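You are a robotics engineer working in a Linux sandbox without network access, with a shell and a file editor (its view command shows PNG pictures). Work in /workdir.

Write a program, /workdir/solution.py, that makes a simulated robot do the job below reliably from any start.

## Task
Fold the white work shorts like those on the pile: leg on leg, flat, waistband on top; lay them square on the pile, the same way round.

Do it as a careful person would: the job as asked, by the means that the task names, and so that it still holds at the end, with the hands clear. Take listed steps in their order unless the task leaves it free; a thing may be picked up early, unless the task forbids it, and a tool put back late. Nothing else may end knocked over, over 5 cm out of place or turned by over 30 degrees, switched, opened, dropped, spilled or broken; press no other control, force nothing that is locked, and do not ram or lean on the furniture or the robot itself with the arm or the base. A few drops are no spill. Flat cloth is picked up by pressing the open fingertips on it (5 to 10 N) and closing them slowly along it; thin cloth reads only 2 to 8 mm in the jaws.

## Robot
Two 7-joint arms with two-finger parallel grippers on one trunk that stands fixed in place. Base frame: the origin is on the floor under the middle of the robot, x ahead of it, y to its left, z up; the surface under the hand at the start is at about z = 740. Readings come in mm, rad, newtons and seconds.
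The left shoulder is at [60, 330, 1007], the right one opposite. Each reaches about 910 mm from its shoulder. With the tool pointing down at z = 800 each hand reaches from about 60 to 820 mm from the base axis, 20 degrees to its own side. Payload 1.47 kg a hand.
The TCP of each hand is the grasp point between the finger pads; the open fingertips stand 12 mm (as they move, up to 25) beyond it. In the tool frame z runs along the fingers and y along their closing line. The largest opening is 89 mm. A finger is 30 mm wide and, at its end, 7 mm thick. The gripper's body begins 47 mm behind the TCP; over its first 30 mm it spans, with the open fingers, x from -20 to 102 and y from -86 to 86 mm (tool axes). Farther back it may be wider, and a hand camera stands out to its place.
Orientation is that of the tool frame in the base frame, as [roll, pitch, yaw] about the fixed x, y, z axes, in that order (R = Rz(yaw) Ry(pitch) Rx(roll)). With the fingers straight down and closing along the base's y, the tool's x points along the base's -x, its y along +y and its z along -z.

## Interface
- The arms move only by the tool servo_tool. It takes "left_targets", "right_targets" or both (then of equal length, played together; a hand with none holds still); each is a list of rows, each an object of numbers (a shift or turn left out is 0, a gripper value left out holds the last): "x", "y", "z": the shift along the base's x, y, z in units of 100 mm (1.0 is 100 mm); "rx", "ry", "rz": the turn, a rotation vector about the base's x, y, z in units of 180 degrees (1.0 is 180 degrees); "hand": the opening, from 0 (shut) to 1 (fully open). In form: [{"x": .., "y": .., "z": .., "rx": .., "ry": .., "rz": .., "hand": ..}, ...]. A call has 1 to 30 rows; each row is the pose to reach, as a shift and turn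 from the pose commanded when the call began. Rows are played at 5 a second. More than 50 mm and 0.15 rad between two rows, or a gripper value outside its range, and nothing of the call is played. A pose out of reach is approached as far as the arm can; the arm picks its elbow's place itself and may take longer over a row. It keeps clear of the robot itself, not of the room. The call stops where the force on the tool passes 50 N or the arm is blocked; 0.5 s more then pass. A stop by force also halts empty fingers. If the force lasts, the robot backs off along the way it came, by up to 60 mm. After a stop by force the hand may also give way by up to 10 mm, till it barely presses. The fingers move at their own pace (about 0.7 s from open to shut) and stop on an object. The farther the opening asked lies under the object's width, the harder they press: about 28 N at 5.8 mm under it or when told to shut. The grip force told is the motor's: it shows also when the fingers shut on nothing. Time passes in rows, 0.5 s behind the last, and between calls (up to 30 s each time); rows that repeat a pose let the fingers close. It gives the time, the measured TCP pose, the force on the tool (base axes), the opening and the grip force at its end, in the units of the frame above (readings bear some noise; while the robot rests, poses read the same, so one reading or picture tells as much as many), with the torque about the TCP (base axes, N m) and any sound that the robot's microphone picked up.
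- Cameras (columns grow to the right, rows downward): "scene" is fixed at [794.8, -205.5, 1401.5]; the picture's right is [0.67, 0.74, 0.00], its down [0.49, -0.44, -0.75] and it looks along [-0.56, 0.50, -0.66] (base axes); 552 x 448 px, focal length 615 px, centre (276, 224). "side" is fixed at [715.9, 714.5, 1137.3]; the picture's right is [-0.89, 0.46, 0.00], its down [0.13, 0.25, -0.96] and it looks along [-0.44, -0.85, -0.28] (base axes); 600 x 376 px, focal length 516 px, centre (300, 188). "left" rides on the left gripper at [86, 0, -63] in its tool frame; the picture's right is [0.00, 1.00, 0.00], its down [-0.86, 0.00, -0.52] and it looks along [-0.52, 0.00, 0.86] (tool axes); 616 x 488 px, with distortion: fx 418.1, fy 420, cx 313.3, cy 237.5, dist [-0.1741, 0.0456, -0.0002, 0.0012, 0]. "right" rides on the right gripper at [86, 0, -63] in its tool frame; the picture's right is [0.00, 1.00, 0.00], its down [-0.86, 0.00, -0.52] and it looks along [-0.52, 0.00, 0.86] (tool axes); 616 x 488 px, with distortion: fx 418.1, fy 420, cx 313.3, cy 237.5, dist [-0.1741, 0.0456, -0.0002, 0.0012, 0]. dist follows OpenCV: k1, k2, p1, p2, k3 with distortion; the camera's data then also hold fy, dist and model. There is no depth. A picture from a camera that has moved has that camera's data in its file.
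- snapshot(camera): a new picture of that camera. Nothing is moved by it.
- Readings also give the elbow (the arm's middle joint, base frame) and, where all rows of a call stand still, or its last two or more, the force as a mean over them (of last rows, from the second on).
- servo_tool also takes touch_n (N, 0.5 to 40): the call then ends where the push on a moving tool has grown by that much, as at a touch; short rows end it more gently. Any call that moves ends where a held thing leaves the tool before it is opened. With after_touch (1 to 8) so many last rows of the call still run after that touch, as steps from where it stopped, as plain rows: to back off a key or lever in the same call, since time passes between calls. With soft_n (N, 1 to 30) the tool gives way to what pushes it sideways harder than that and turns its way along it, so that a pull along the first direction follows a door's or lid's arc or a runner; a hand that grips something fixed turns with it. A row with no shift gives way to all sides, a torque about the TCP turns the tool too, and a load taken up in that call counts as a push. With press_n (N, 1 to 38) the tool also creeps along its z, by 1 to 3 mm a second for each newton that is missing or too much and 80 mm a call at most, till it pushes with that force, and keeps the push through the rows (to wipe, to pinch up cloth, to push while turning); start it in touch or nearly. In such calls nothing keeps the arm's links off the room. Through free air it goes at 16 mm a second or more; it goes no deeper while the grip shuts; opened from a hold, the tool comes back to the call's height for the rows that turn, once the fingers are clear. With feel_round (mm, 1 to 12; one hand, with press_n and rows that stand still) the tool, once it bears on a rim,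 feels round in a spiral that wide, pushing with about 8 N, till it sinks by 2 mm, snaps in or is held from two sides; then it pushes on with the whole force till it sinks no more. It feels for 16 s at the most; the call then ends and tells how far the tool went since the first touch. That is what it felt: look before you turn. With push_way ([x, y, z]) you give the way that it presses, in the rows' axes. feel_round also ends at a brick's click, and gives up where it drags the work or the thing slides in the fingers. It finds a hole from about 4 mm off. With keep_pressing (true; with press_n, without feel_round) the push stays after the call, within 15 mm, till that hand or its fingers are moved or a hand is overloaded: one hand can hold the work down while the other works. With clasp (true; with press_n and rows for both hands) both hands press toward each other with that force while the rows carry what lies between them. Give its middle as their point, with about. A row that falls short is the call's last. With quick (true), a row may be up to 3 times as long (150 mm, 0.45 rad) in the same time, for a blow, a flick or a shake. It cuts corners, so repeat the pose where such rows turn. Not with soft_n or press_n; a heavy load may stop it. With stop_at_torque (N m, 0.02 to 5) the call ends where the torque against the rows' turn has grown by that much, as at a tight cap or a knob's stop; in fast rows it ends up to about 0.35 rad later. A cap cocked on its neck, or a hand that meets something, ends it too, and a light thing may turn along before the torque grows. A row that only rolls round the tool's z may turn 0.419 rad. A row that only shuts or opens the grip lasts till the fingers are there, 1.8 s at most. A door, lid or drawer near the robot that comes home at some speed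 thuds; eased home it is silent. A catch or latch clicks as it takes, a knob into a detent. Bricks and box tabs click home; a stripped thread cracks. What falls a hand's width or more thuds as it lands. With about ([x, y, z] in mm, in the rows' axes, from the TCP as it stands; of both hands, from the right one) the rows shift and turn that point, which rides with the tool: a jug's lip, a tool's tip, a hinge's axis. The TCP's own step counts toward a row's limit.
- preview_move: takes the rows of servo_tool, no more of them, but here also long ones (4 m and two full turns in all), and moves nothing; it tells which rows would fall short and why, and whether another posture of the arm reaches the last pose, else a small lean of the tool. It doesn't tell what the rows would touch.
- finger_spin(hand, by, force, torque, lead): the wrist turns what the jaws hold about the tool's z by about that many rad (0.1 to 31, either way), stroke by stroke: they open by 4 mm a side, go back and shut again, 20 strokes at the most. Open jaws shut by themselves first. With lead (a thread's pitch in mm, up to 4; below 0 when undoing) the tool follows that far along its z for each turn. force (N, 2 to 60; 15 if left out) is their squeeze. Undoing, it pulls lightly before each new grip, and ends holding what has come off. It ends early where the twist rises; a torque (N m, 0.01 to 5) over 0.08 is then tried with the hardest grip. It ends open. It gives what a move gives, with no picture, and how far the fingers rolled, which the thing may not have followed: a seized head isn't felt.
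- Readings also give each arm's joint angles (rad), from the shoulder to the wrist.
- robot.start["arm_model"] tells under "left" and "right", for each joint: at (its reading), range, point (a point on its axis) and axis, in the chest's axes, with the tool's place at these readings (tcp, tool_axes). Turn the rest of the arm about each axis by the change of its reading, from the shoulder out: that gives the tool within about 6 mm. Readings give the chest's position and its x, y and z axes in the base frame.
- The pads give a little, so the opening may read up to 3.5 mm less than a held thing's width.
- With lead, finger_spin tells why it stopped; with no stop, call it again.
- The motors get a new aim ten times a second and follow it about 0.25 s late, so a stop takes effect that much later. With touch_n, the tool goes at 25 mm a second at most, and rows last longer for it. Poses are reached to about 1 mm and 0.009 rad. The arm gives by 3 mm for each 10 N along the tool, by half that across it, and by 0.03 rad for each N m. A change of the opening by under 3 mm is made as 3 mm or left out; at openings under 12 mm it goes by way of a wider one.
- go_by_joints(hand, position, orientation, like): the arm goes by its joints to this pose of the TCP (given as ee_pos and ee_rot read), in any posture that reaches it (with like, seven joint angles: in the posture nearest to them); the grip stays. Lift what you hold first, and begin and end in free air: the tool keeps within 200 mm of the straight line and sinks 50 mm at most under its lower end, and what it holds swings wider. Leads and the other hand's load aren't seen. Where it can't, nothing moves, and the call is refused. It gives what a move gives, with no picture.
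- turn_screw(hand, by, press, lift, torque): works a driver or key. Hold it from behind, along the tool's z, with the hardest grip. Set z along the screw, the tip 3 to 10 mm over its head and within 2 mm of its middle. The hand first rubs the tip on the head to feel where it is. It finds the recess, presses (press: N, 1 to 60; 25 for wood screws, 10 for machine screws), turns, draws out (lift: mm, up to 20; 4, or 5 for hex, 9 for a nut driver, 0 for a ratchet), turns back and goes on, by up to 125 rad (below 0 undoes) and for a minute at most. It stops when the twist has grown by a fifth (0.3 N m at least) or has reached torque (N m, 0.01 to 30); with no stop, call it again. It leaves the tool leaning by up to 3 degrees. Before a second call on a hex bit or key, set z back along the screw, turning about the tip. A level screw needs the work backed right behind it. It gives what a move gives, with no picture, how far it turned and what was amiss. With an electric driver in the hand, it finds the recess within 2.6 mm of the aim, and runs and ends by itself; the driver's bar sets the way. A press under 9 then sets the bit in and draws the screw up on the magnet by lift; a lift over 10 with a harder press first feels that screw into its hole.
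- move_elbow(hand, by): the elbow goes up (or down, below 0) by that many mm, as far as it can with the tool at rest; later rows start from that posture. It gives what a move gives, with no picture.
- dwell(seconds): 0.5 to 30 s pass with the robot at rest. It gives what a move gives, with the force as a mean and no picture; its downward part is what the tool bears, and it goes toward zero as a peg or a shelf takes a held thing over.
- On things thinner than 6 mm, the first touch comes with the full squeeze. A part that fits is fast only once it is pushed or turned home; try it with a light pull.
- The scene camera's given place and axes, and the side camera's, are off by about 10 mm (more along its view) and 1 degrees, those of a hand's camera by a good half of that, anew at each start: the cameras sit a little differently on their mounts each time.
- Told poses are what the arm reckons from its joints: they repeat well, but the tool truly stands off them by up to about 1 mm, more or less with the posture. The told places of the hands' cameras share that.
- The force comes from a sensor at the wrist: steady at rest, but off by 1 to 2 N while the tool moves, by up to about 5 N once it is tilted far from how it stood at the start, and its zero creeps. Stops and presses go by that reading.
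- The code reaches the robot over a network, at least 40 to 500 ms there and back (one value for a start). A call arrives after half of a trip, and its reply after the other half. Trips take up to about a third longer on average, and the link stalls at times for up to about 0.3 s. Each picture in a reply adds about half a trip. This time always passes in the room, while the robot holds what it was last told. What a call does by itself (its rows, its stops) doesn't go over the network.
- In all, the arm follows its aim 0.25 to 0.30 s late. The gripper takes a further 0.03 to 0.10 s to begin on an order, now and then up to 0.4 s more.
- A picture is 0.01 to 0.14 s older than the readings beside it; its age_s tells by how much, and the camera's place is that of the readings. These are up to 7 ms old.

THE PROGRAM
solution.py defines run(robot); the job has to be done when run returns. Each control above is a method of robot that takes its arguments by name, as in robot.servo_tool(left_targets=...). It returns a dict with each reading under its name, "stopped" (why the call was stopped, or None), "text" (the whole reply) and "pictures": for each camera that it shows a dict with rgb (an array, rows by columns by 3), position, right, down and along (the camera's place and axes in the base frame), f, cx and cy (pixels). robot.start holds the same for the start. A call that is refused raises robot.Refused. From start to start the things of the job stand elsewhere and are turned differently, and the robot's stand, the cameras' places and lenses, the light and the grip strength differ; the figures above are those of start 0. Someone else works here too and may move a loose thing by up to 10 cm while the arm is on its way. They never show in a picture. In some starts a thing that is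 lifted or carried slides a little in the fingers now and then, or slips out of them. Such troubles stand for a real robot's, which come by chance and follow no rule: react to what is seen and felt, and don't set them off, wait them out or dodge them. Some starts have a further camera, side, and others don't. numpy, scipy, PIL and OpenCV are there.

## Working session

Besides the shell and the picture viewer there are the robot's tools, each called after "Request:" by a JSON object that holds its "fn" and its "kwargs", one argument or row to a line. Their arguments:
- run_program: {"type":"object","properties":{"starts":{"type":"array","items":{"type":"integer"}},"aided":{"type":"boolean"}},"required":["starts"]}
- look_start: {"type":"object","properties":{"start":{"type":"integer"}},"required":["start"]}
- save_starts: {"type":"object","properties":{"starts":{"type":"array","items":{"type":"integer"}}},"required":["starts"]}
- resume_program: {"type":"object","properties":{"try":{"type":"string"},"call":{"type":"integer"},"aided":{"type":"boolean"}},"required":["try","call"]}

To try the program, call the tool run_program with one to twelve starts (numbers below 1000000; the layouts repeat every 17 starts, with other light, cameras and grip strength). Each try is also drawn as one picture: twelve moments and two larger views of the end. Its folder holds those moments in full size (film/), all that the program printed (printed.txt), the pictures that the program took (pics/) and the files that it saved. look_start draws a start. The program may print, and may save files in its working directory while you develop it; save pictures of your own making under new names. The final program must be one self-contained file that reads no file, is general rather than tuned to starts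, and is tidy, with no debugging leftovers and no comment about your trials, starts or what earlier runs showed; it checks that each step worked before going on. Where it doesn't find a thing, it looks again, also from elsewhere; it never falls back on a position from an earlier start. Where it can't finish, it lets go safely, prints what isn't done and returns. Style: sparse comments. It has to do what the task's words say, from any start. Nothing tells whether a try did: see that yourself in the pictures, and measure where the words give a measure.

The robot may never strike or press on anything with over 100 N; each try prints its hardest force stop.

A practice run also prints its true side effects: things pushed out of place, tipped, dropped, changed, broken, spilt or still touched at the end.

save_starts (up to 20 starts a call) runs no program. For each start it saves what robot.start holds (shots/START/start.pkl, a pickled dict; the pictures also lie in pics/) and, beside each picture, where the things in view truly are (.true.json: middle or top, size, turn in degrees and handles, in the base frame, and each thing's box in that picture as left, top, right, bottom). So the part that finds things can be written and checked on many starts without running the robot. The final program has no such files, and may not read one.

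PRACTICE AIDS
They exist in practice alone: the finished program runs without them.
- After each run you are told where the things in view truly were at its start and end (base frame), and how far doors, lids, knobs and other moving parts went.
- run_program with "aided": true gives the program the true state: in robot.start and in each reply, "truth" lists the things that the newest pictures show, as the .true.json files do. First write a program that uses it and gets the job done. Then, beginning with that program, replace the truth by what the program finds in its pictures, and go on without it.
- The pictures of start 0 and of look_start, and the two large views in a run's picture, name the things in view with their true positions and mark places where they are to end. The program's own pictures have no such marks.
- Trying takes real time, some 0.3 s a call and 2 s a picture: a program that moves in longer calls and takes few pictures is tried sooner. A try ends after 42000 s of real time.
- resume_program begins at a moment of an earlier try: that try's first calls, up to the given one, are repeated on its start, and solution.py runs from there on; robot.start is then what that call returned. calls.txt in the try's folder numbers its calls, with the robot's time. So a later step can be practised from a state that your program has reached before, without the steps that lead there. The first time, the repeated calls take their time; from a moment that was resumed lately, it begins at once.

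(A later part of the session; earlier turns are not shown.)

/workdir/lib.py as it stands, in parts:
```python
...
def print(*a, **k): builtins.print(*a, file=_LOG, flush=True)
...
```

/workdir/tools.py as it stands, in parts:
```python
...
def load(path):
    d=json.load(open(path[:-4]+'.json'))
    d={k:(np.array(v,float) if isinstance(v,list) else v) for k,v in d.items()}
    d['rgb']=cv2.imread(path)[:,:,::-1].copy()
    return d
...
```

```bash
cd /workdir; cat main.py | sed -n 480,960p
```

```text
            seen = [(cv2.contourArea(o.astype(np.float32)), o.mean(0)) for o in self.outlines(views)]
            seen = [s for s in seen if s[1][1] < self.pile[1] + 100 and s[1][0] > self.edge]
            return max(seen, key=lambda s: s[0], default=(0, None))

        area, self.shorts = largest(views)
        for h, y in (('left', 100), ('right', -250), ('left', 400)):
            if area < 25000:
                area, self.shorts = largest([self.arms.look(h, np.array([self.edge + 280, y]), 600, 0)])
        return area >= 25000

    def pile_outline(self):
        return self.pile[:2] + FOLDED @ axes(self.pile[2])

    def outlines(self, views, least=3000, z=TABLE + 8, with_pile=False):
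        """Outlines of white things, counter-clockwise, a point for each mm."""
        origin = np.array([self.edge - 50, -850])
        spots = origin + grid(np.arange(TABLE_DEPTH + 50), np.arange(1850))
        seen = np.zeros(spots.shape[:2])
        for view in views:
            mask = view.cloth(self.edge)
            if not with_pile:
                pile = view.pixels(resample(self.pile_outline(), 20), PILE_TOP - 8).astype(np.int32)
                mask &= 1 - cv2.dilate(cv2.fillPoly(np.zeros_like(mask), [pile], 1), disk(25))
            seen = np.maximum(seen, view.sample(mask, spots, z))
        contours = cv2.findContours((seen > .4).astype(np.uint8), cv2.RETR_EXTERNAL, cv2.CHAIN_APPROX_NONE)[0]
        return [resample(origin + gaussian_filter1d(c[:, 0, ::-1] * 1., 1, axis=0, mode='wrap'), 1)
                for c in contours if cv2.contourArea(c) > least]

    def outline(self, views, near, **options):
        seen = self.outlines(views, **options)
        if not seen:
            raise Trouble('the shorts are not in view')
        return max(seen, key=lambda o: cv2.pointPolygonTest(o.astype(np.float32), tuple(map(float, near)), True))

    def place_to_spread(self):
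        """Middle of the waistband of the spread shorts."""
        low, high = self.room + 320, self.pile_outline()[:, 1].min() - 320
        return np.array([max(730, self.edge + 500), np.clip(0, low, high) if low < high else (low + high) / 2])

    def take(self, h, xy, along, inward, yaw=None, **options):
        other = HANDS[h == 'left']
        if not self.arms.holds(other) and norm((self.arms.at(other) - parked(other))[:3]) > 20:
            self.arms.travel({other: parked(other)})
        for deeper in (0, 7, 14):
            if self.arms.pinch({h: jaws(h, xy + deeper * inward, along, yaw)}, **options):
                return
            self.arms.release({h: -inward})
        raise Trouble('the fingers got no cloth')

    def inspect(self, tip):
        view = self.arms.look('left', tip, 290)
        return [c for c in waist_corners(view, self.outline([view], tip)) if norm(c[1] - tip) < 25]

    def find_first_corner(self):
        for _ in range(3):
            view = self.arms.look('left', self.shorts, 520)
            outline = self.outline([view], self.shorts)
            moved, self.shorts = norm(outline.mean(0) - self.shorts), outline.mean(0)
            if moved < 60:
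                break
        tips = []
        for _, tip, _, _ in waist_corners(view, outline):
            if all(norm(tip - t) > 10 for t in tips) and tip[0] > self.edge + 25 and norm(tip - SHOULDER['left']) < 850:
                tips.append(tip)
        seen = [c for tip in tips[:3] for c in self.inspect(tip)]
        best = max(seen, key=lambda c: c[0], default=[0])
        again = self.inspect(best[1]) if best[0] > .22 else []
        return again[0][1:] if again and again[0][0] > .12 else None

    def take_first_corner(self, tip, band, seam):
        """Returns the yaw at which the held waistband runs off to the right."""
        facing, inward = bearing('left', tip), unit(band + seam)
        for spot, ridge in ((tip + 5 * band + 9 * seam, band), (tip + 9 * inward, unit(band - seam))):
            turn = wrap(-np.pi / 2 - ang(ridge))
            off = wrap(np.pi / 2 - turn - facing)
            yaw = facing + (off if abs(off) < 2.1 else wrap(off, np.pi))
            if span('left', jaws('left', spot, left_of(ridge), yaw)) < 640:
                break
        self.take('left', spot, left_of(ridge), left_of(ridge) * np.sign(left_of(ridge) @ seam), yaw)
        return wrap(self.arms.at('left')[3] + turn)

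    def place_to_hang(self):
        return np.array([max(300, self.edge + 20), max(self.room + 130, self.place_to_spread()[1] - 220, -230)])

    def trail(self, path, way, yaw):
        """Hangs the shorts from the left hand and trails them over the table, by (ahead, aside, z, lean)."""
        arms, start, self.lifted = self.arms, self.place_to_hang(), True
        if arms.tip('left')[2] < 840:
            arms.carry({'left': hold('left', arms.tip('left')[:2], 870, arms.at('left')[3])})
        arms.carry(*[{'left': hold('left', start + (a, b) @ way, z, yaw, -lean * way[0], 622)}
                     for a, b, z, lean in [(0, 0, 1395, 0)] + path])

    def throw_down(self):
        arms, start = self.arms, self.place_to_hang()
        way = axes(np.arcsin(np.clip((self.pile_outline()[:, 1].min() - 60 - start[1]) / 620, .5, .88)))
        self.trail([(300, 0, 1080, 0), (620, 0, 780, 0)], way, .3)
        self.shorts = start + 330 * way[0]
        arms.release({'left': way[0]})

    def take_tip(self, h, outline, i):
        inward = left_of(unit(outline[(i + 25) % len(outline)] - outline[i - 25]))
        along = inward if norm(outline[i] - SHOULDER[h]) < 680 else left_of(vec(bearing(h, outline[i])))
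        self.take(h, outline[i] + 8 * inward, along, inward)

    def within_reach(self, outline, hands):
        """Which points of an outline one of these hands can pinch, clear of the other things."""
        pile = self.pile_outline().astype(np.float32)
        free = [cv2.pointPolygonTest(pile, tuple(p), True) < -30 for p in outline]
        near = np.min([norm(outline - SHOULDER[h]) for h in hands], 0) < 800
        return near & free & (outline[:, 0] > self.edge + 15) & (outline[:, 1] > self.room + 10)

    def open_out(self, outline):
        """Stretches the shorts between their farthest tip and the one opposite, and lays them down toward the robot.

        Repeated, this brings the hems into the hands, and the waistband comes to lie free at the far side."""
        arms, y, usable = self.arms, self.place_to_spread()[1], self.within_reach(outline, HANDS)
        self.lifted, self.retakes = True, 0
        far = np.argmax(outline[:, 0] * usable)
        other = np.argmax(norm((outline - outline[far]) * (.6, 1)) * usable)
        ends = dict(zip(HANDS, sorted((far, other), key=lambda i: -outline[i, 1])))
        chord = outline[ends['left']] - outline[ends['right']]
        if chord[1] < 200 or not all(self.within_reach(outline, [h])[i] for h, i in ends.items()):
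            usable = self.within_reach(outline, ['left'])
            self.take_tip('left', outline, np.argmax(norm(outline - outline.mean(0)) * usable))
            return self.throw_down()
        for h in HANDS:
            self.take_tip(h, outline, ends[h])
        tips, yaws = {h: arms.tip(h)[:2] for h in HANDS}, {h: arms.at(h)[3] + np.pi / 2 - ang(chord) for h in HANDS}
        x, end, half = min(self.edge + 560, 790), max(self.edge + 45, 310), min(norm(chord) / 2 - 30, 250)
        depth = min(abs(chord[0]), 440)

        def tipped(near, angle):
            lift = {h: .95 * depth * vec(angle) * (ends[h] == far) for h in HANDS}
            return {h: hold(h, np.array([near + lift[h][0], tips[h][1]]), 850 + lift[h][1], arms.at(h)[3]) for h in HANDS}

        def both(x, z, half):
            return {h: hold(h, np.array([x, y + SIDE[h] * half]), z, yaws[h], limit=622) for h in HANDS}

        # Tipping the far end over toward the robot sheds a flap that lies on top.
        near = outline[other, 0]
        arms.carry(tipped(near, .3), tipped(near + 30, 1.1), tipped(490, 2.1), both(x - 250, 1260, half))
        arms.move(both(x - 250, 1260, 275), step=5, touch_n=4)
        half = (arms.tip('left') - arms.tip('right'))[1] / 2 - 8
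        arms.carry(both(x, 1260, half), both(x, 1235, half), both(x - 300, 950, half), both(end, 768, half))
        arms.release({h: (-.5, SIDE[h]) for h in HANDS})
        self.shorts = np.array([end + 220, y])

    def take_off_pile(self):
        spot = self.pile[:2] + (10, 0) @ axes(self.pile[2])
        self.take('left', spot, left_of(vec(bearing('left', spot))), np.zeros(2), opening=.4, surface=PILE_TOP)
        self.throw_down()

    def retake_waist(self):
        """Takes both waist corners of shorts that have been lifted before, once these lie free."""
        if not self.locate_shorts():
            self.take_off_pile()
        views = self.overview(self.shorts)
        outline = self.outline(views, self.shorts)
        corners = waistband(views[0], outline)
        if not corners or self.retakes > 1:
            self.open_out(outline)
            raise Trouble('the waistband did not come free')
        far, left = axes(ang(corners['left'] - corners['right']) - np.pi / 2)
        self.retakes += 1
        for h in HANDS:
            self.take(h, corners[h] - 3 * SIDE[h] * left - 14 * far, left, -SIDE[h] * left)
        return {h: self.arms.at(h)[3] - ang(far) for h in HANDS}

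    def take_second_corner(self, yaw):
        """Trails the shorts so that the far end of the waistband lies free, and takes it."""
        arms, way = self.arms, axes(np.pi / 2 - .5)
        for turn in (-.93, -.45, -1.3, -.7) if yaw > 0 else (-.5, -.85, -.15, -.65):
            self.trail([(300, 0, 1130, 0), (370, -125, 1090, 0), (500, -85, 950, .25), (600, 0, 860, .5)], way, yaw + turn)
            near, grip = self.place_to_hang() + (350, -150) @ way, arms.tip('left')[:2]
            view = arms.look('right', near, 450, alone=False)
            for score, tip, band, seam in waist_corners(view, self.outline([view], near), sure=True):
                if score > .03 and 240 < norm(grip - tip) < 390 and band @ unit(grip - tip) > .5 and seam @ left_of(band) > 0:
                    turn = wrap(np.pi / 2 - ang(band))
                    self.take('right', tip + 14 * band + 8 * seam, left_of(band), seam, -np.pi / 2 - turn)
                    return arms.at('right')[3] + turn
            arms.travel({'right': parked('right')})
        raise Trouble('the second corner of the waistband was not found')

    def lay_flat(self, yaws):
        """Hangs the shorts from both waist corners, stretches the waistband and lays them down."""
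        arms, (x, y) = self.arms, self.place_to_spread()

        def both(x, z, half, lean=0):
            return {h: hold(h, np.array([x, y + SIDE[h] * half]), z, yaws[h], (lean, 0), 622) for h in HANDS}

        tips = {h: arms.tip(h)[:2] for h in HANDS}
        middle = (tips['left'] + tips['right']) / 2
        half, near = min(150, norm(tips['left'] - middle)), max(250, x - 520)
        arms.carry({h: hold(h, t + 15 * unit(middle - t), 880, arms.at(h)[3]) for h, t in tips.items()},
                   both(near, 1245, half, .2))
        arms.move(both(near, 1245, 195, .2), step=5, touch_n=5)
        half = (arms.tip('left') - arms.tip('right'))[1] / 2 - 3
        arms.carry(both(near + 45, 1200, half, .1), both(x - 230, 980, half), both(x - 15, 765, half))
        arms.release({h: (1, .3 * SIDE[h]) for h in HANDS})
        return {h: np.array([x, y + SIDE[h] * (half + 10)]) for h in HANDS}

    def overview(self, middle):
        h = 'left' if middle[1] > -60 else 'right'
        return [self.arms.look(h, middle + (x, 0), 560, 0) for x in (110, -130)]

    def measure_flat(self, corners):
        """Corners and axes of the spread shorts, and how much each leg lacks of its width."""
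        middle = (corners['left'] + corners['right']) / 2 - (240, 0)
        outline = self.outline(self.overview(middle), middle + (100, 0))
        waist = {h: extreme(outline, corners[h], (1, SIDE[h])) for h in HANDS}
        frame = axes(ang(waist['left'] - waist['right']) - np.pi / 2)
        flat = SimpleNamespace(waist=waist, frame=frame, top=(waist['left'] + waist['right']) / 2, hem={}, lack={})
        up, across = ((outline - flat.top) @ frame.T).T
        if norm(waist['left'] - waist['right']) < 300 or not 430 < -up.min() < 540:
            raise Trouble('the shorts did not open')
        for h in HANDS:
            out = across * SIDE[h]
            cuts = [np.sort(np.r_[0, out[(np.abs(up - u) < .7) & (out > -8)]]) for u in (-220, -320, -380, -435)]
            widths = [c[-1] - max(c[c < c[-1] - 50], default=0) for c in cuts]
            flat.lack[h] = max(np.subtract((250, 262, 257, 250), widths))
            flat.hem[h] = outline[np.argmax(out - up)]
        return flat

    def smooth_leg(self, h, flat):
        """Pulls a leg out straight by the corner of its hem."""
        arms, far, out = self.arms, flat.frame[0], SIDE[h] * flat.frame[1]
        self.take(h, flat.hem[h] - 4 * out + 17 * far, out, -out)
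        start, to, yaw = arms.tip(h)[:2], flat.top - 441 * far + 290 * out, arms.at(h)[3]
        arms.carry(*[{h: hold(h, start + (to - start) * t, z, yaw)} for t, z in ((.25, 772), (.75, 772), (1, 762))], step=30)
        arms.release({h: out})
        return self.measure_flat(flat.waist)

    def untuck(self, h, flat):
        """Lifts a hem beside its corner and drags it inward, so that a corner that is turned under rolls out."""
        arms, far, out = self.arms, flat.frame[0], SIDE[h] * flat.frame[1]
        self.take(h, flat.hem[h] - 80 * out + 15 * far, out, far)
        start, yaw = arms.tip(h)[:2] + 10 * far, arms.at(h)[3]
        arms.carry(*[{h: hold(h, start - inward * out, z, yaw)} for inward, z in ((10, 880), (20, 830), (80, 770))], step=30)
        arms.release({h: -far})
        return self.measure_flat(flat.waist)

    def take_waist(self):
        corner = self.find_first_corner()
        if not corner:
            self.open_out(self.outline(self.overview(self.shorts), self.shorts))
            raise Trouble('no corner of the waistband was found')
        yaw = self.take_first_corner(*corner)
        return {'left': yaw, 'right': self.take_second_corner(yaw)}

    def spread(self):
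        corners = self.lay_flat(self.retake_waist() if self.lifted else self.take_waist())
        self.shorts = (corners['left'] + corners['right']) / 2 - (240, 0)
        flat = self.measure_flat(corners)
        if max(flat.lack.values()) > 200:
            self.retakes += 1
            raise Trouble('the shorts did not open')
        for h in HANDS:
            swung = h == 'right' and (flat.top - flat.hem[h]) @ flat.frame[1] < 275
            if flat.lack[h] > 22 or swung:
                flat = self.smooth_leg(h, flat)
            if flat.lack[h] > 25:
                flat = self.smooth_leg(h, self.untuck(h, flat))
        if max(flat.lack.values()) > 25:
            raise Trouble('the shorts did not lie flat')
        return flat

    def flip(self, h, to, rise, turn=0):
        """Carries the pinched corner over in an arc."""
        start, yaw = self.arms.tip(h)[:2], self.arms.at(h)[3]
        self.arms.carry(*[{h: hold(h, start + (to - start) * (1 - np.cos(t)) / 2 - (18 * np.sin(t), 0),
                                   765 + rise * np.sin(t), yaw + turn * t / np.pi)}
                          for t in np.linspace(0, np.pi, 7)[1:]])

    def fold_leg_on_leg(self, flat):
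        arms, (far, left), waist, middle, hem = self.arms, flat.frame, flat.waist, flat.top, flat.hem['right']
        h = min(HANDS, key=lambda k: max(norm(c - SHOULDER[k]) for c in waist.values()))
        self.take(h, waist['left'] - 2 * left - 14 * far, left, -left)
        self.flip(h, waist['right'] + 32 * left + 9 * far, 130)
        arms.release({h: -left})
        outline = self.outline(self.overview(middle - 240 * far), middle - 200 * far - 80 * left)
        corner = extreme(outline, middle - 280 * far + 230 * left, left, 130)
        self.take(h, corner - 8 * left, left, -left)
        self.flip(h, hem + 18 * far + 9 * left, 165, -np.pi / 4)
        arms.release({h: -.4 * (far + left)})
        return middle - 235 * far - 140 * left

    def measure_half(self, middle):
        """Ends of the line along which the halved shorts are to be folded across."""
        outline = self.outline(self.overview(middle), middle)
        top, corner = (outline[np.argmax(outline @ way)] for way in ((1, 1.2), (1, -.35)))
        xs = top[0] - np.arange(40, 240, 20)
        slope = np.polyfit(xs, [outline[np.abs(outline[:, 0] - x) < 2, 1].max(initial=-999) for x in xs], 1)
        frame = axes(np.arctan(slope[0]))
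        local = (outline - top) @ frame.T
        if not (430 < -local[:, 0].min() < 520 and 275 < np.ptp(local[:, 1]) < 360 and local[:, 1].max() < 35):
            raise Trouble('the legs do not lie on each other')
        seam = outline[local[:, 1] < -200]
        outer = seam[np.argmin(np.abs(norm(seam - corner) - np.hypot(FOLD_LENGTH + 8, 85)))]
        inner = top + (-FOLD_LENGTH, local[np.abs(local[:, 0] + 235) < 15, 1].max()) @ frame
        return inner, outer

    def aside(self, pile, gap):
        """How far to the right of its way to this pile the right hand has to stay for its reach."""
        far, left = axes(pile[2])

        def reaches(s, z, aside):
            xy = pile[:2] + (LAY_END[0] + s) * far + (LAY_END[1] - gap - aside) * left
            return span('right', hold('right', xy, PILE_TOP + z, np.pi / 2, limit=645)) < 646

        needs = [next((o for o in range(0, 200, 10) if reaches(s, z, o)), 200) for s, z in LAY]
        return np.maximum.accumulate(needs[::-1])[::-1]

    def shove(self, goal):
        """Slides the pile to this place by pushing its side with both open fingertips."""
        arms, way = self.arms, axes(goal[2]) @ (goal - self.pile)[:2]
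        side, half, slant = (1, 158, 0) if way[1] < 0 else (-1, 147, -.1)
        contact, out = side * np.array([half * way[0] / way[1], half + 15]), side * axes(goal[2] + slant)[1]
        first, last = (p[:2] + contact @ axes(p[2]) for p in (self.pile, goal))
        start = jaws('left', first + 35 * out, left_of(out), ang(out))
        if side < 0:
            start[4:] = -.25 * out

        def at(xy, z):
            return {'left': np.r_[xy - 12 * start[4:], z, start[3:]]}

        arms.travel({'right': parked('right'), 'left': hold('left', start[:2], TABLE + 140, start[3], start[4:])})
        arms.move(at(first + 35 * out, TABLE + 80), at(first + 35 * out, TABLE + 35), step=30)
        arms.move(at(first + 35 * out, TABLE), step=5, touch_n=4)
        z = arms.at('left')[2] + 4
        pushed = z < TABLE + 38 and arms.move(at(first + 30 * out, z), at(first, z), at(last, z), step=14)
        here = arms.tip('left')[:2]
        arms.move(at(here + 25 * out, z + 15), at(here + 30 * out, z + 130))
        if not pushed:
            raise Trouble('the pile could not be slid')
        self.pile = goal

    def bring_pile_near(self, gap, clear):
        """Both hands have to reach the pile; where they do not, it is slid nearer for the time being."""
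        if (self.aside(self.pile, gap) <= (130, 110, 40, 10, 0, 0)).all():
            return
        places = [self.pile + np.r_[d * vec(self.pile[2] - np.pi / 2 - a), 0] for d in range(40, 400, 20) for a in (0, .15, .3)]
        places = [p for p in places if ((p[:2] + FOLDED @ axes(p[2])).min(0) > (self.edge + 10, clear)).all()]
        if places:
            self.home = self.pile if self.home is None else self.home
            self.shove(min(places, key=lambda p: self.aside(p + (5, 10, 0), gap).sum()))
            self.locate_pile()

    def put_pile_back(self):
        for _ in range(2):
            if self.home is None:
                return
            self.shove(self.home)
            place, fit = find_pile(self.arms.look('left', self.home[:2], 520, self.home[2]), self.edge)
            if fit > .7 and abs((place - self.home)[:2] @ axes(place[2])[1]) > 25:
                self.pile = place
            else:
                self.home = None
        if self.home is not None:
            raise Trouble('the pile is not back in its place')

    def lay_on_pile(self, inner, outer):
        """Lifts the halved shorts along the cross fold and trails them onto the pile, waistband first."""
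        arms, across, (far, left) = self.arms, unit(inner - outer), axes(self.pile[2] - .012)
        offsets = self.aside(self.pile, norm(inner - outer) - 38)
        if offsets[0] > 160 or offsets[-1] > 10:
            raise Trouble('the pile is out of reach')
        spots = {'left': inner - 19 * across, 'right': outer + 22 * across}
        for opening in (.75, .9):
            if arms.pinch({h: jaws(h, xy, left_of(across), 1) for h, xy in spots.items()}, opening):
                break
            arms.release({h: (0, 0) for h in HANDS}, opening)
        else:
            raise Trouble('the fingers got no cloth')
        tips = {h: arms.tip(h)[:2] for h in HANDS}
        gap = norm(tips['left'] - tips['right']) + 3
        yaws = {h: arms.at(h)[3] - ang(across) for h in HANDS}

        def both(xy, z, across):
            return {h: hold(h, xy - across * gap * (h == 'right'), z, yaws[h] + ang(across), limit=645) for h in HANDS}

        ways = [both(self.pile[:2] + (LAY_END + (s, -o)) @ (far, left), PILE_TOP + z, left) for (s, z), o in zip(LAY, offsets)]
        arms.carry(both(tips['left'], 850, across), both(tips['left'] - 40 * left_of(across), 1085, across))
        arms.carry(ways[0])
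        arms.carry(*ways[1:])
        arms.release({h: -.5 * far for h in HANDS}, .4)
        arms.travel({'right': hold('right', np.array([420., 50]), 1000, .8)})

    def pat_down(self):
        """Flattens the cross fold and the corner of the waistband, where they were pinched."""
        arms, frame = self.arms, axes(self.pile[2])
        for spot in ((-108, -95), (-108, 10), (-108, 118), (105, -5)):
            p = jaws('left', self.pile[:2] + spot @ frame, frame[1])
            above = {'left': hold('left', p[:2], PILE_TOP + 90, p[3], p[4:])}
            arms.travel(above, .4)
            arms.move({'left': np.r_[p[:2], PILE_TOP + 75, p[3:]]})
            arms.move({'left': np.r_[p[:2], PILE_TOP + 24, p[3:]]}, step=5, touch_n=10)
            arms.move(above, step=30)

    def overhang(self):
        """How far the shorts stand out over the pile's far, left, near and right edges."""
        view = self.arms.look('left', self.pile[:2], 560, self.pile[2])
        local = (self.outline([view], self.pile[:2], z=PILE_TOP + 18, with_pile=True) - self.pile[:2]) @ axes(self.pile[2]).T
        return np.r_[local.max(0) - FOLDED.max(0), FOLDED.min(0) - local.min(0)]

    def let_go(self):
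        """Lays down whatever is held and parks the hands."""
        arms = self.arms

        def clear(hands):
            for h in hands:
                if arms.tip(h)[2] < 850:
                    arms.release({h: (0, 0)})
                elif arms.state[h + '_width'] < 25:
                    arms.grip([h], 1)
            if hands:
                arms.travel({h: parked(h) for h in hands[::-1]})

        holding = [h for h in HANDS if arms.holds(h)]
        clear([h for h in HANDS if h not in holding])
        if holding == ['left']:
            tried(self.throw_down)
        tips = {h: arms.tip(h) for h in holding if arms.holds(h)}
        if tips and max(t[2] for t in tips.values()) > 840:
            shift = self.place_to_spread() - np.mean([t[:2] for t in tips.values()], 0)
            arms.move(*[{h: hold(h, t[:2] + shift - (back, 0), z, arms.at(h)[3]) for h, t in tips.items()}
                        for back, z in ((380, 1150), (60, 790))])
            self.shorts = self.place_to_spread() - (220, 0)
        if tips:
            arms.release({h: (0, 0) for h in tips})
        clear(holding)

    def fold(self):
        inner, outer = self.measure_half(self.fold_leg_on_leg(self.spread()))
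        self.locate_pile()
        self.bring_pile_near(norm(inner - outer) - 38, inner[1] + 70)
        self.lay_on_pile(inner, outer)
        self.pat_down()
        if self.overhang().max() > 26:
            raise Trouble('the shorts do not lie square on the pile')


def tried(*steps):
    """Runs the steps in turn; returns what went wrong, if anything."""
    try:
        for step in steps:
            step()
    except Trouble as trouble:
        return str(trouble)


def run(robot):
    job = Job(robot)
    trouble = tried(job.survey) and tried(job.survey)
    for _ in range(0 if trouble else ATTEMPTS):
        trouble = tried(job.fold)
        untidy = tried(job.let_go, job.put_pile_back) and tried(job.let_go, job.put_pile_back)
        if untidy or not trouble or job.arms.state['time'] > PATIENCE:
            trouble = ', and '.join(filter(None, (trouble, untidy)))
            break
    tried(job.let_go)
    if trouble:
        print(f'Not done: {trouble}.')
```

```bash
cd /workdir; python3 ev.py 014 last; ls runs | tail -14; cat ev.py
```

```text
013_start8
013_start9
014_start0
014_start10
014_start13
014_start29
014_start3
014_start31
014_start36
014_start38
014_start49
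014_start5
014_start7
014_start8
import sys
from ld import *
# packet in the true frame of the pile's top pair; argv: run, which overhang looks (first|last|all)
ims=[]
for R in runs(sys.argv[1]):
    vs=R.views('overhang')
    if not vs: continue
    pick={'first':vs[:1],'last':vs[-1:],'all':vs}[sys.argv[2]]
    for v in pick:
        P=None
        for u in R.views('locate_pile|overhang'):
            if u.truth.get('pile'): P=u.truth['pile']
            if u.file==v.file: break
        c,a=max(P,key=lambda p:p[0][2]); A=axes(np.radians(a+90)); res=1.; S=210
        im=patch([v],np.array(c[:2]),A,np.arange(S-20,-S+20,-res),np.arange(S,-S,-res),788)
        px=lambda b,a:(int((S-b)/res),int((S-20-a)/res))
        for m,col in ((0,(0,255,0)),(15,(255,255,0)),(-25,(0,200,255))): cv2.rectangle(im,px(158.5+m,139+m),px(-158.5-m,-139-m),col,1)
        ims.append(label(im,f"{R.k}({R.k%17}) {R.var[-26:]} top {v.truth.get('top_z')}"))
tools.save('pics/s1.png',tools.grid(ims,4,ims[0].shape[1],ims[0].shape[0]))
```

View /workdir/pics/s1.png

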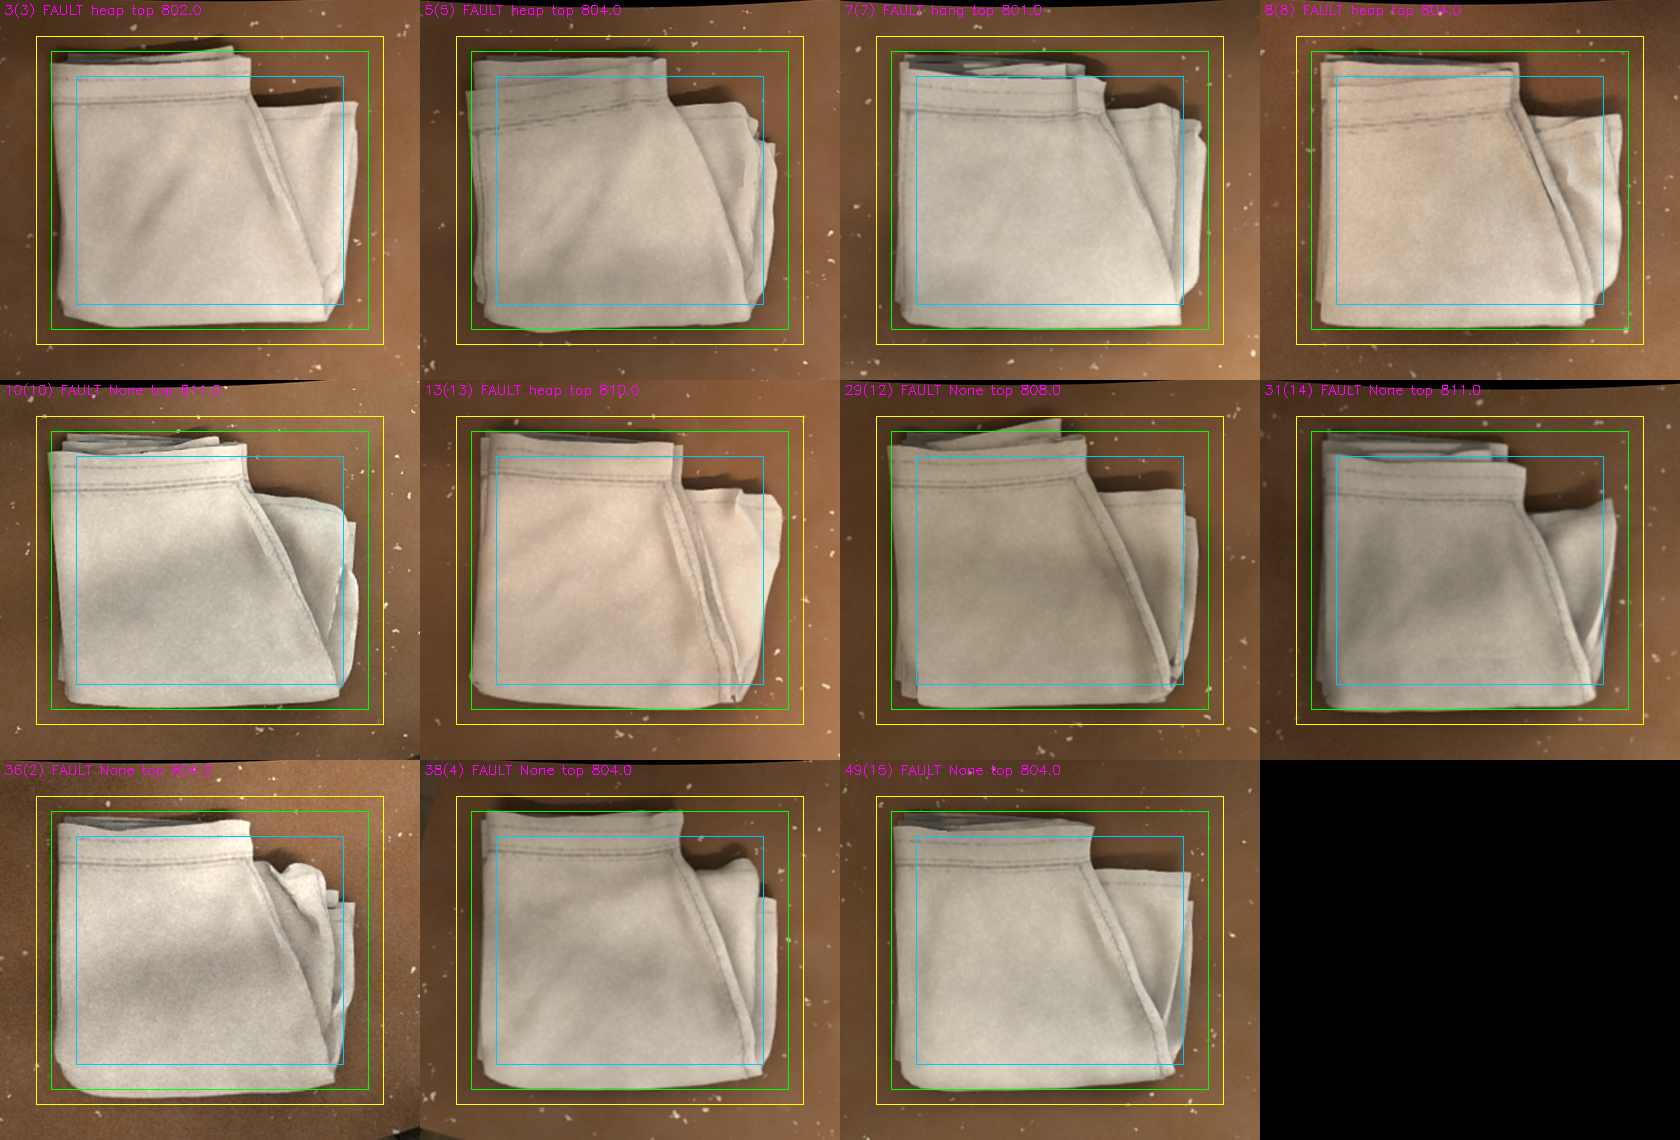

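```bash
cd /workdir; cat ld.py; ls runs/014_start29 | head -20; head -c 1500 runs/014_start29/log.txt; echo; cat devtail.py
```

```text
import re, ast, json, numpy as np, cv2, stage, tools
from main import *
class Run:
    def __init__(s,r):
        s.r=r; s.k=int(r.split('start')[-1]); s.log=open(r+'/log.txt').read(); s.T=stage.tagged(r)
        m=[np.array(ast.literal_eval(x)) for x in re.findall(r'= mount_error (.*)',s.log)]
        s.mount=dict(zip(HANDS,m)); s.job=j=Job.__new__(Job)
        j.edge=float(re.findall(r'= table_edge (.*)',s.log)[1]); j.pile=np.array(ast.literal_eval(re.findall(r'= find_pile (.*)',s.log)[2])[0])
        s.var=' '.join(re.findall(r'variant (.*)',s.log))
    def views(s,tags):
        out=[]
        for t,f,l in s.T:
            if t in tags.split('|'):
                v=View(tools.load(f),s.mount['left' if 'left' in f else 'right']); v.file=f; v.truth=ast.literal_eval(l[l.index('{'):]); v.tag=t; out.append(v)
        return out
def runs(n): return [Run(r) for r in stage.runs_of(n)]
def patch(views,origin,ax,xs,ys,z=748,norm_=True):
    P=origin+grid(xs,ys)@np.array(ax); out=np.zeros(P.shape[:2]+(3,),np.uint8); best=np.full(P.shape[:2],1e9)
    for v in views:
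        uv=v.pixels(P,z).astype(np.float32); im=cv2.remap(v.data['rgb'],uv[...,0],uv[...,1],cv2.INTER_CUBIC)
        if norm_: im=np.clip(im*(225/np.percentile(v.data['rgb'],99)),0,255).astype(np.uint8)
        c=np.hypot(uv[...,0]-308,uv[...,1]-200)+1e4*(v.sample(v.clear(),P,z)<.5); k=c<best; out[k]=im[k]; best=np.minimum(best,c)
    return out
def label(im,t): cv2.putText(im,t,(4,14),0,.45,(255,0,255),1); return im
calls.txt
film
film.png
log.txt
pics
printed.txt
solution.py
left [483.1, 410.6, 1011.1]
1 survey go_by t 4.3 real 10 | l [370, 400, 1150] [-0.0, 0.5, -0.0] F0.2 w88.7 e[-127, 263, 1229] q[-0.3, -0.9, 0.0, 2.4, 0.2, 1.2, -0.4]
2 survey go_by t 7.7 real 17 | r [370, -450, 1151] [-0.0, 0.5, -0.0] F0.4 w88.7 e[-96, -236, 1243] q[-0.5, -0.8, 0.0, 2.4, 0.3, 1.2, -0.6]
3 survey servo t 9.3 real 20 | l [370, 400, 1150] [-0.0, 0.5, -0.0] F0.2 w88.7 e[-127, 263, 1229] q[-0.3, -0.9, 0.0, 2.4, 0.2, 1.2, -0.4] | r [370, -450, 1149] [-0.0, 0.5, -0.0] F0.7 w88.7 e[-95, -237, 1243] q[-0.5, -0.8, 0.0, 2.4, 0.3, 1.2, -0.6]
4 survey go_by t 11.2 real 24 | l [442, 420, 1251] [-0.0, 0.37, 0.0] F0.6 w88.7 e[-11, 303, 1295] q[-0.3, -0.4, 0.0, 1.8, 0.1, 1.5, -0.3]
5 survey go_by t 13.5 real 28 | r [442, -180, 1251] [0.0, 0.36, -0.0] F1.2 w88.7 e[12, -354, 1300] q[0.5, -0.4, 0.0, 1.7, -0.2, 1.5, 0.4]
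6 survey servo t 15.0 real 32 | l [441, 421, 1251] [-0.0, 0.36, 0.0] F0.3 w88.7 e[-11, 303, 1295] q[-0.3, -0.4, 0.0, 1.8, 0.1, 1.5, -0.3] | r [441, -180, 1251] [-0.01, 0.36, 0.0] F0.5 w88.7 e[10, -354, 1299] q[0.5, -0.4, 0.0, 1.7, -0.2, 1.5, 0.5]
snap survey ('left',) {'own_corners': [[443.0, 197.0, 741.0], [427.0, 80.0, 741.0], [532.0, 46.0, 745.0], [585.0, 188.0, 743.0]], 'neck': [495.0, 99.0, 741.0], 'lies_open': 0.19, 'top_z': 860.0, 'corners': [[359.0, 172.0, 743.0], [467.0, 45.0, 748.0], [598.0, 97.0, 750.0], [548.0, 294.0, 742.0]], 'pile': []}
snap survey ('right',) {'own_corners': [[443.0, 197.0, 741.0], [427.0, 80.0, 741.0], [532.0, 46.0, 745.0], [585.0,


# ---- development only ----
import builtins, time, zlib, functools, traceback
_LOG = open('log.txt', 'w'); _T0 = time.time(); _STACK = []
def _log(*a): builtins.print(*a, file=_LOG, flush=True)
def _fmt(v):
    if isinstance(v, SimpleNamespace): v = vars(v)
    if isinstance(v, dict): return '{' + ', '.join(f'{k}: {_fmt(x)}' for k, x in v.items()) + '}'
    if isinstance(v, (list, tuple)): return '[' + ', '.join(_fmt(x) for x in v[:6]) + ']'
    if isinstance(v, np.ndarray): return str(np.round(v, 2).tolist()) if v.size < 12 else f'<{v.shape}>'
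    if isinstance(v, (float, np.floating)): return str(round(float(v), 2))
    return str(v) if isinstance(v, (int, str, bool, np.integer, type(None))) else '.'
def _trace(fn, scope=True):
    @functools.wraps(fn)
    def g(*a, **k):
        if scope: _STACK.append(fn.__name__)
        try:
            r = fn(*a, **k); _log('=', fn.__name__, _fmt(r)); return r
        except Trouble as e:
            _log('= TROUBLE', fn.__name__, e); raise
        finally:
            if scope: _STACK.pop()
    return g
for _n, _f in list(vars(Job).items()):
    if callable(_f) and _n not in ('__init__', 'outline', 'outlines', 'pile_outline', 'place_to_spread', 'place_to_hang', 'overview', 'aside', 'within_reach'): setattr(Job, _n, _trace(_f))
for _n in ('table_edge', 'mount_error', 'find_pile', 'waist_corners'): globals()[_n] = _trace(globals()[_n], False)
class _Robot:
    def __init__(s, r): s.r = r; s.start = r.start; s.Refused = r.Refused; s.n = 0; s.arms = Arms(r)
    def __getattr__(s, name):
        def call(**k):
            if time.time() - _T0 > LIMIT: raise TimeoutError
            s.n += 1; r = getattr(s.r, name)(**k); tag = _STACK[-1] if _STACK else ''
            if name == 'snapshot':
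                t = next((t for t in r.get('truth', []) if t['name'] == 'white work shorts'), None)
                p = [(t['centre'], t['yaw']) for t in r.get('truth', []) if t['name'].startswith('folded')]
                _log(f"snap {tag} ('{k['camera']}',)", {**({a: t[a] for a in ('own_corners', 'neck', 'lies_open', 'top_z', 'corners')} if t else {}), 'pile': p})
                return r
            s.arms.state = r
            _log(s.n, '/'.join(_STACK[-2:]), name[:5], 't', r['time'], 'real', round(time.time() - _T0), *[
                f"| {h[0]} {np.round(s.arms.at(h)[:3]).astype(int).tolist()} {np.round(s.arms.at(h)[3:], 2).tolist()} F{round(float(norm(np.array(r[h + '_wrist_force']))), 1)} w{r[h + '_width']} e{np.round(r[h + '_elbow']).astype(int).tolist()} q{np.round(r[h + '_joint angles'], 1).tolist()}"
                for h in HANDS if h + '_targets' in k or k.get('hand') == h])
            for l in r['text'].split('\n'):
                if l and not l.startswith(('left_', 'right_', 'time', 'chest', 'left joints', 'right joints', 'stops so', 'hardest press')) and 'as much as was asked' not in l: _log('   !', l)
            if tag in SPY and name == 'servo_tool' and len(k.get('left_targets', k.get('right_targets'))) > 3 and not k.get('quick'):
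                cam = 'side' if 'side' in s.start['pictures'] else 'scene'
                q = s.r.snapshot(camera=cam); t = next((t for t in q.get('truth', []) if t['name'] == 'white work shorts'), {})
                _log(f"snap spy_{tag} ('{cam}',)", {a: t.get(a) for a in ('own_corners', 'neck')})
            return r
        return call
SPY = (); LIMIT = 9800
_run = run
def run(robot):
    rng = np.random.default_rng(zlib.crc32(robot.start['pictures']['left']['rgb'].tobytes()))
    for name, values in VARIANTS.items():
        globals()[name] = values[rng.integers(len(values))]; _log('variant', name, globals()[name])
    _log('left', robot.start['left_ee_pos'])
    try: _run(_Robot(robot))
    except TimeoutError: _log('= TIMEOUT'); builtins.print('dev time limit')
_PILE = {0:(506,550),1:(517,533),2:(509,604),3:(575,303),4:(447,506),5:(464,398),6:(435,399),7:(596,423),8:(508,662),9:(468,496),10:(517,493),11:(636,322),12:(482,509),13:(614,336),14:(580,460),15:(493,601),16:(535,704)}
_FAULT = [None]
def _inject(name, when):
    fn = getattr(Job, name)
    def g(self, *a, **k):
        r = fn(self, *a, **k)
        if name == 'survey': _FAULT[0] = INJECT.get(min(_PILE, key=lambda i: norm(self.pile[:2] + (3, 1) - _PILE[i]))); _log('variant FAULT', _FAULT[0])
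        elif _FAULT[0] == when: _FAULT[0] = None; _log('= INJECTED', when); raise Trouble('injected')
        return r
    setattr(Job, name, g)
_inject('survey', 0); _inject('measure_half', 'half'); _inject('overhang', 'pile'); _inject('measure_flat', 'flat')
_carry = Arms.carry
def _dropping(self, *goals, **k):
    _carry(self, *goals, **k)
    if _STACK and (_FAULT[0], _STACK[-1]) in (('drop', 'lay_on_pile'), ('hang', 'lay_flat')):
        _FAULT[0] = None; _log('= INJECTED drop'); self.grip(['right'], .3); self.grip(['right'], 0)
Arms.carry = _dropping
_ffc = Job.find_first_corner
def _no_corner(self):
    if _FAULT[0] == 'heap': _FAULT[0] = None; _log('= INJECTED heap'); return None
    return _ffc(self)
Job.find_first_corner = _no_corner
_tsc = Job.take_second_corner
def _fall(self, yaw):
    if _FAULT[0] == 'fall':
        _FAULT[0] = None; _log('= INJECTED fall'); self.lifted = True; a = self.arms
        a.carry({'left': hold('left', a.tip('left')[:2], 870, a.at('left')[3])}, {'left': hold('left', self.place_to_spread() - (260, 0), 1330, yaw - .9)})
        a.grip(['left'], .3); a.grip(['left'], 0); raise Trouble('fell')
    return _tsc(self, yaw)
Job.take_second_corner = _fall
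STOP_FLAT = False
_spread = Job.spread
def _stop(self):
    r = _spread(self)
    if STOP_FLAT and _FAULT[0] is None: _log('= SPREAD_DONE'); raise TimeoutError
    return r
Job.spread = _stop
INJECT = {}
```

```bash
cd /workdir; cat > /tmp/rr.py <<'E'
import sys,re,ast,numpy as np
for k in sys.argv[1:]:
    L=open(f'runs/014_start{k}/log.txt').read().split('\n')
    print('==',k)
    for l in L:
        if l.startswith('= place') or 'survey None' in l: print(l)
        m=re.match(r'(\d+) (\S+) (\S+) t ([\d.]+).*\| r (\[.*?\]) (\[.*?\]) F([\d.]+) w([\d.]+)',l)
        if m:
            p=ast.literal_eval(m.group(5))
            if p[2]<900 : print(m.group(1),m.group(2),m.group(4),p,m.group(6),m.group(7),m.group(8))
E
python3 /tmp/rr.py 29 10; ls shots/12 shots/10 shots/12/pics; python3 - <<'E'
import json,glob
for k in (12,10):
    f=sorted(glob.glob(f'/workdir/shots/{k}/pics/*scene*.true.json'))[0]
    d=json.load(open(f))
    for t in (d if isinstance(d,list) else d.get('things',d)):
        print(k,{a:t[a] for a in t if a in('name','centre','size','yaw')})
E
```

```text
== 29
= survey None
46 take_second_corner/take 94.3 [600, 48, 892] [-1.61, -0.0, 0.01] 0.2 88.7
47 take_second_corner/take 95.9 [601, 47, 892] [-1.61, 0.0, -0.01] 0.5 48.7
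48 take_second_corner/take 97.5 [601, 47, 799] [-1.61, -0.0, -0.0] 0.4 48.7
49 take_second_corner/take 100.3 [601, 47, 766] [-1.61, -0.0, 0.0] 1.1 48.7
50 take_second_corner/take 101.8 [602, 49, 770] [-1.61, 0.0, 0.01] 6.6 3.2
53 spread/lay_flat 114.5 [715, -151, 788] [-1.57, 0.01, -0.01] 1.4 2.9
54 spread/lay_flat 116.0 [715, -151, 788] [-1.57, 0.01, -0.01] 0.6 39.7
55 spread/lay_flat 118.3 [743, -160, 897] [-1.57, 0.0, -0.01] 0.4 39.7
65 smooth_leg/take 138.7 [288, -251, 892] [0.03, 0.0, -0.01] 0.5 88.7
66 smooth_leg/take 140.4 [290, -251, 892] [0.03, -0.01, 0.0] 0.3 48.7
67 smooth_leg/take 141.9 [288, -250, 800] [0.04, -0.0, 0.01] 0.3 48.7
68 smooth_leg/take 144.8 [289, -251, 765] [0.04, 0.0, 0.0] 1.9 49.3
69 smooth_leg/take 146.3 [290, -251, 767] [0.04, 0.0, 0.0] 6.8 10.4
70 spread/smooth_leg 147.9 [303, -289, 782] [0.04, 0.0, -0.0] 0.7 9.9
71 spread/smooth_leg 149.3 [303, -289, 782] [0.03, 0.0, -0.0] 0.2 40.0
72 spread/smooth_leg 150.9 [303, -318, 891] [0.04, 0.0, -0.0] 0.4 40.0
82 fold_leg_on_leg/take 171.7 [677, 195, 887] [0.06, 0.75, 0.04] 0.8 88.7
83 fold_leg_on_leg/take 174.0 [678, 195, 885] [0.06, 0.75, 0.04] 0.7 48.7
84 fold_leg_on_leg/take 175.8 [692, 195, 799] [0.06, 0.75, 0.05] 0.5 48.7
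85 fold_leg_on_leg/take 178.5 [693, 196, 770] [0.05, 0.75, 0.04] 1.6 48.7
86 fold_leg_on_leg/take 180.8 [695, 197, 770] [0.05, 0.75, 0.05] 7.0 2.9
87 fold_leg_on_leg/flip 184.7 [752, -142, 782] [0.05, 0.05, 0.01] 0.2 2.9
88 fold/fold_leg_on_leg 186.3 [752, -142, 782] [0.05, 0.05, 0.01] 0.4 39.7
89 fold/fold_leg_on_leg 188.1 [753, -170, 893] [0.05, 0.05, 0.01] 0.4 40.0
99 fold_leg_on_leg/take 208.9 [531, 228, 892] [0.05, 0.19, 0.06] 0.2 88.7
100 fold_leg_on_leg/take 211.4 [530, 229, 891] [0.05, 0.19, 0.06] 0.6 48.7
101 fold_leg_on_leg/take 212.9 [535, 230, 801] [0.06, 0.15, 0.01] 0.3 48.7
102 fold_leg_on_leg/take 215.9 [535, 231, 767] [0.06, 0.15, 0.01] 0.9 48.7
103 fold_leg_on_leg/take 217.8 [535, 230, 768] [0.06, 0.15, 0.01] 6.5 2.3
104 fold_leg_on_leg/flip 222.7 [303, -304, 782] [-0.73, -0.0, -0.01] 1.3 2.3
105 fold/fold_leg_on_leg 224.2 [304, -304, 782] [-0.73, -0.0, -0.01] 0.4 39.7
106 fold/fold_leg_on_leg 225.8 [293, -316, 892] [-0.73, 0.0, -0.0] 0.3 39.7
118 fold/lay_on_pile 249.1 [488, -259, 892] [1.6, -0.0, -0.0] 0.4 88.4
119 fold/lay_on_pile 250.7 [487, -261, 892] [1.6, 0.0, 0.0] 0.2 66.4
120 fold/lay_on_pile 252.5 [488, -260, 800] [1.6, 0.0, 0.0] 0.1 66.4
122 fold/lay_on_pile 257.9 [489, -260, 764] [1.6, -0.0, -0.0] 2.7 66.7
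123 fold/lay_on_pile 260.8 [489, -260, 769] [1.6, 0.01, 0.0] 6.7 10.7
126 fold/lay_on_pile 271.2 [380, 394, 815] [1.61, 0.14, 0.31] 2.6 5.2
127 fold/lay_on_pile 273.4 [380, 394, 813] [1.61, 0.14, 0.31] 0.6 35.1
== 10
= survey None
53 take_second_corner/take 94.2 [578, 40, 892] [-1.48, 0.0, -0.0] 0.4 88.8
54 take_second_corner/take 95.4 [578, 40, 892] [-1.48, -0.0, 0.0] 0.3 48.8
55 take_second_corner/take 96.6 [579, 40, 800] [-1.48, -0.0, 0.0] 0.4 48.8
56 take_second_corner/take 99.0 [578, 40, 766] [-1.48, -0.0, 0.0] 2.0 48.8
57 take_second_corner/take 100.3 [578, 41, 768] [-1.48, 0.0, 0.01] 6.9 2.8
61 spread/lay_flat 112.4 [731, -157, 790] [-1.57, 0.01, -0.01] 1.8 2.8
62 spread/lay_flat 113.6 [731, -158, 787] [-1.57, 0.0, -0.0] 0.2 40.0
63 spread/lay_flat 114.8 [758, -166, 895] [-1.57, 0.05, 0.0] 1.0 40.0
73 smooth_leg/take 130.7 [310, -279, 892] [0.04, 0.0, -0.01] 0.2 88.8
74 smooth_leg/take 131.9 [310, -280, 892] [0.04, -0.0, 0.01] 0.2 48.8
75 smooth_leg/take 133.4 [311, -279, 800] [0.05, -0.0, -0.0] 0.2 48.8
76 smooth_leg/take 136.0 [310, -279, 765] [0.04, 0.0, 0.01] 2.7 48.8
77 smooth_leg/take 137.2 [312, -279, 767] [0.04, 0.0, 0.0] 6.3 2.4
78 spread/smooth_leg 138.4 [318, -298, 782] [0.04, -0.0, -0.0] 0.4 2.4
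79 spread/smooth_leg 139.6 [318, -298, 782] [0.04, -0.0, -0.0] 0.3 40.4
80 spread/smooth_leg 140.8 [319, -327, 892] [0.04, 0.0, -0.0] 0.4 40.4
90 fold_leg_on_leg/take 158.0 [693, 190, 886] [0.04, 0.75, 0.03] 0.3 88.8
91 fold_leg_on_leg/take 160.0 [691, 193, 886] [0.04, 0.75, 0.03] 0.4 48.8
92 fold_leg_on_leg/take 161.2 [708, 192, 801] [0.04, 0.75, 0.02] 0.6 48.8
93 fold_leg_on_leg/take 163.5 [708, 193, 770] [0.04, 0.75, 0.02] 2.0 48.8
94 fold_leg_on_leg/take 165.7 [711, 194, 770] [0.04, 0.75, 0.03] 6.3 5.6
95 fold_leg_on_leg/flip 169.1 [761, -148, 783] [0.04, 0.09, 0.02] 1.0 2.8
96 fold/fold_leg_on_leg 170.3 [760, -149, 782] [0.04, 0.09, 0.02] 0.2 40.0
97 fold/fold_leg_on_leg 172.4 [762, -177, 891] [0.03, 0.09, 0.02] 0.3 40.0
107 fold_leg_on_leg/take 189.2 [536, 211, 891] [0.04, 0.13, 0.05] 0.3 88.8
108 fold_leg_on_leg/take 190.4 [539, 209, 893] [0.04, 0.13, 0.05] 0.2 48.8
109 fold_leg_on_leg/take 191.6 [541, 211, 800] [0.04, 0.1, 0.01] 0.5 48.8
110 fold_leg_on_leg/take 194.1 [540, 211, 767] [0.04, 0.1, 0.01] 1.3 48.8
111 fold_leg_on_leg/take 195.7 [540, 212, 768] [0.04, 0.09, 0.01] 6.7 3.2
112 fold_leg_on_leg/flip 200.3 [313, -302, 783] [-0.75, -0.0, -0.0] 0.7 3.2
113 fold/fold_leg_on_leg 201.5 [314, -302, 782] [-0.75, -0.01, -0.0] 0.5 40.0
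114 fold/fold_leg_on_leg 202.7 [303, -313, 893] [-0.75, 0.0, 0.0] 0.6 40.0
126 fold/lay_on_pile 221.7 [498, -264, 891] [1.57, -0.0, -0.0] 0.3 88.8
127 fold/lay_on_pile 222.9 [499, -265, 892] [1.57, -0.0, -0.0] 0.3 66.8
128 fold/lay_on_pile 224.1 [498, -266, 800] [1.57, -0.0, -0.0] 0.2 66.8
130 fold/lay_on_pile 229.1 [498, -266, 765] [1.57, 0.0, 0.0] 2.0 66.8
131 fold/lay_on_pile 231.4 [500, -264, 772] [1.57, 0.0, 0.0] 7.2 7.2
134 fold/lay_on_pile 240.4 [380, 424, 812] [1.19, 0.19, 0.41] 2.2 5.2
135 fold/lay_on_pile 241.6 [380, 424, 812] [1.19, 0.19, 0.41] 0.2 35.2
shots/10:
pics
start.pkl

shots/12:
pics
start.pkl

shots/12/pics:
000_left.json
000_left.png
000_left.true.json
000_right.json
000_right.png
000_right.true.json
000_scene.json
000_scene.png
000_scene.true.json
000_side.json
000_side.png
000_side.true.json
12 {'name': 'white work shorts', 'centre': [488.0, 178.0, 773.0]}
12 {'name': 'folded white work shorts', 'centre': [482.0, 509.0, 764.0], 'size': [317.0, 278.0, 16.0], 'yaw': -87.0}
12 {'name': 'folded white work shorts', 'centre': [474.0, 508.0, 748.0], 'size': [317.0, 278.0, 16.0], 'yaw': -90.0}
12 {'name': 'press roller', 'centre': [370.0, -420.0, 772.0], 'size': [182.0, 24.0, 24.0], 'yaw': -90.0}
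12 {'name': 'guide rod', 'centre': [430.0, -420.0, 772.0], 'size': [178.0, 14.0, 14.0], 'yaw': -90.0}
10 {'name': 'white work shorts', 'centre': [539.0, 162.0, 773.0]}
10 {'name': 'folded white work shorts', 'centre': [517.0, 493.0, 764.0], 'size': [317.0, 278.0, 16.0], 'yaw': -111.0}
10 {'name': 'folded white work shorts', 'centre': [523.0, 508.0, 748.0], 'size': [317.0, 278.0, 16.0], 'yaw': -114.0}
10 {'name': 'ribbed paste roller', 'centre': [350.0, -420.0, 772.0], 'size': [182.0, 44.0, 44.0], 'yaw': -90.0}
10 {'name': 'press roller', 'centre': [420.0, -420.0, 772.0], 'size': [182.0, 24.0, 24.0], 'yaw': -90.0}
10 {'name': 'guide rod', 'centre': [480.0, -420.0, 772.0], 'size': [178.0, 14.0, 14.0], 'yaw': -90.0}
```

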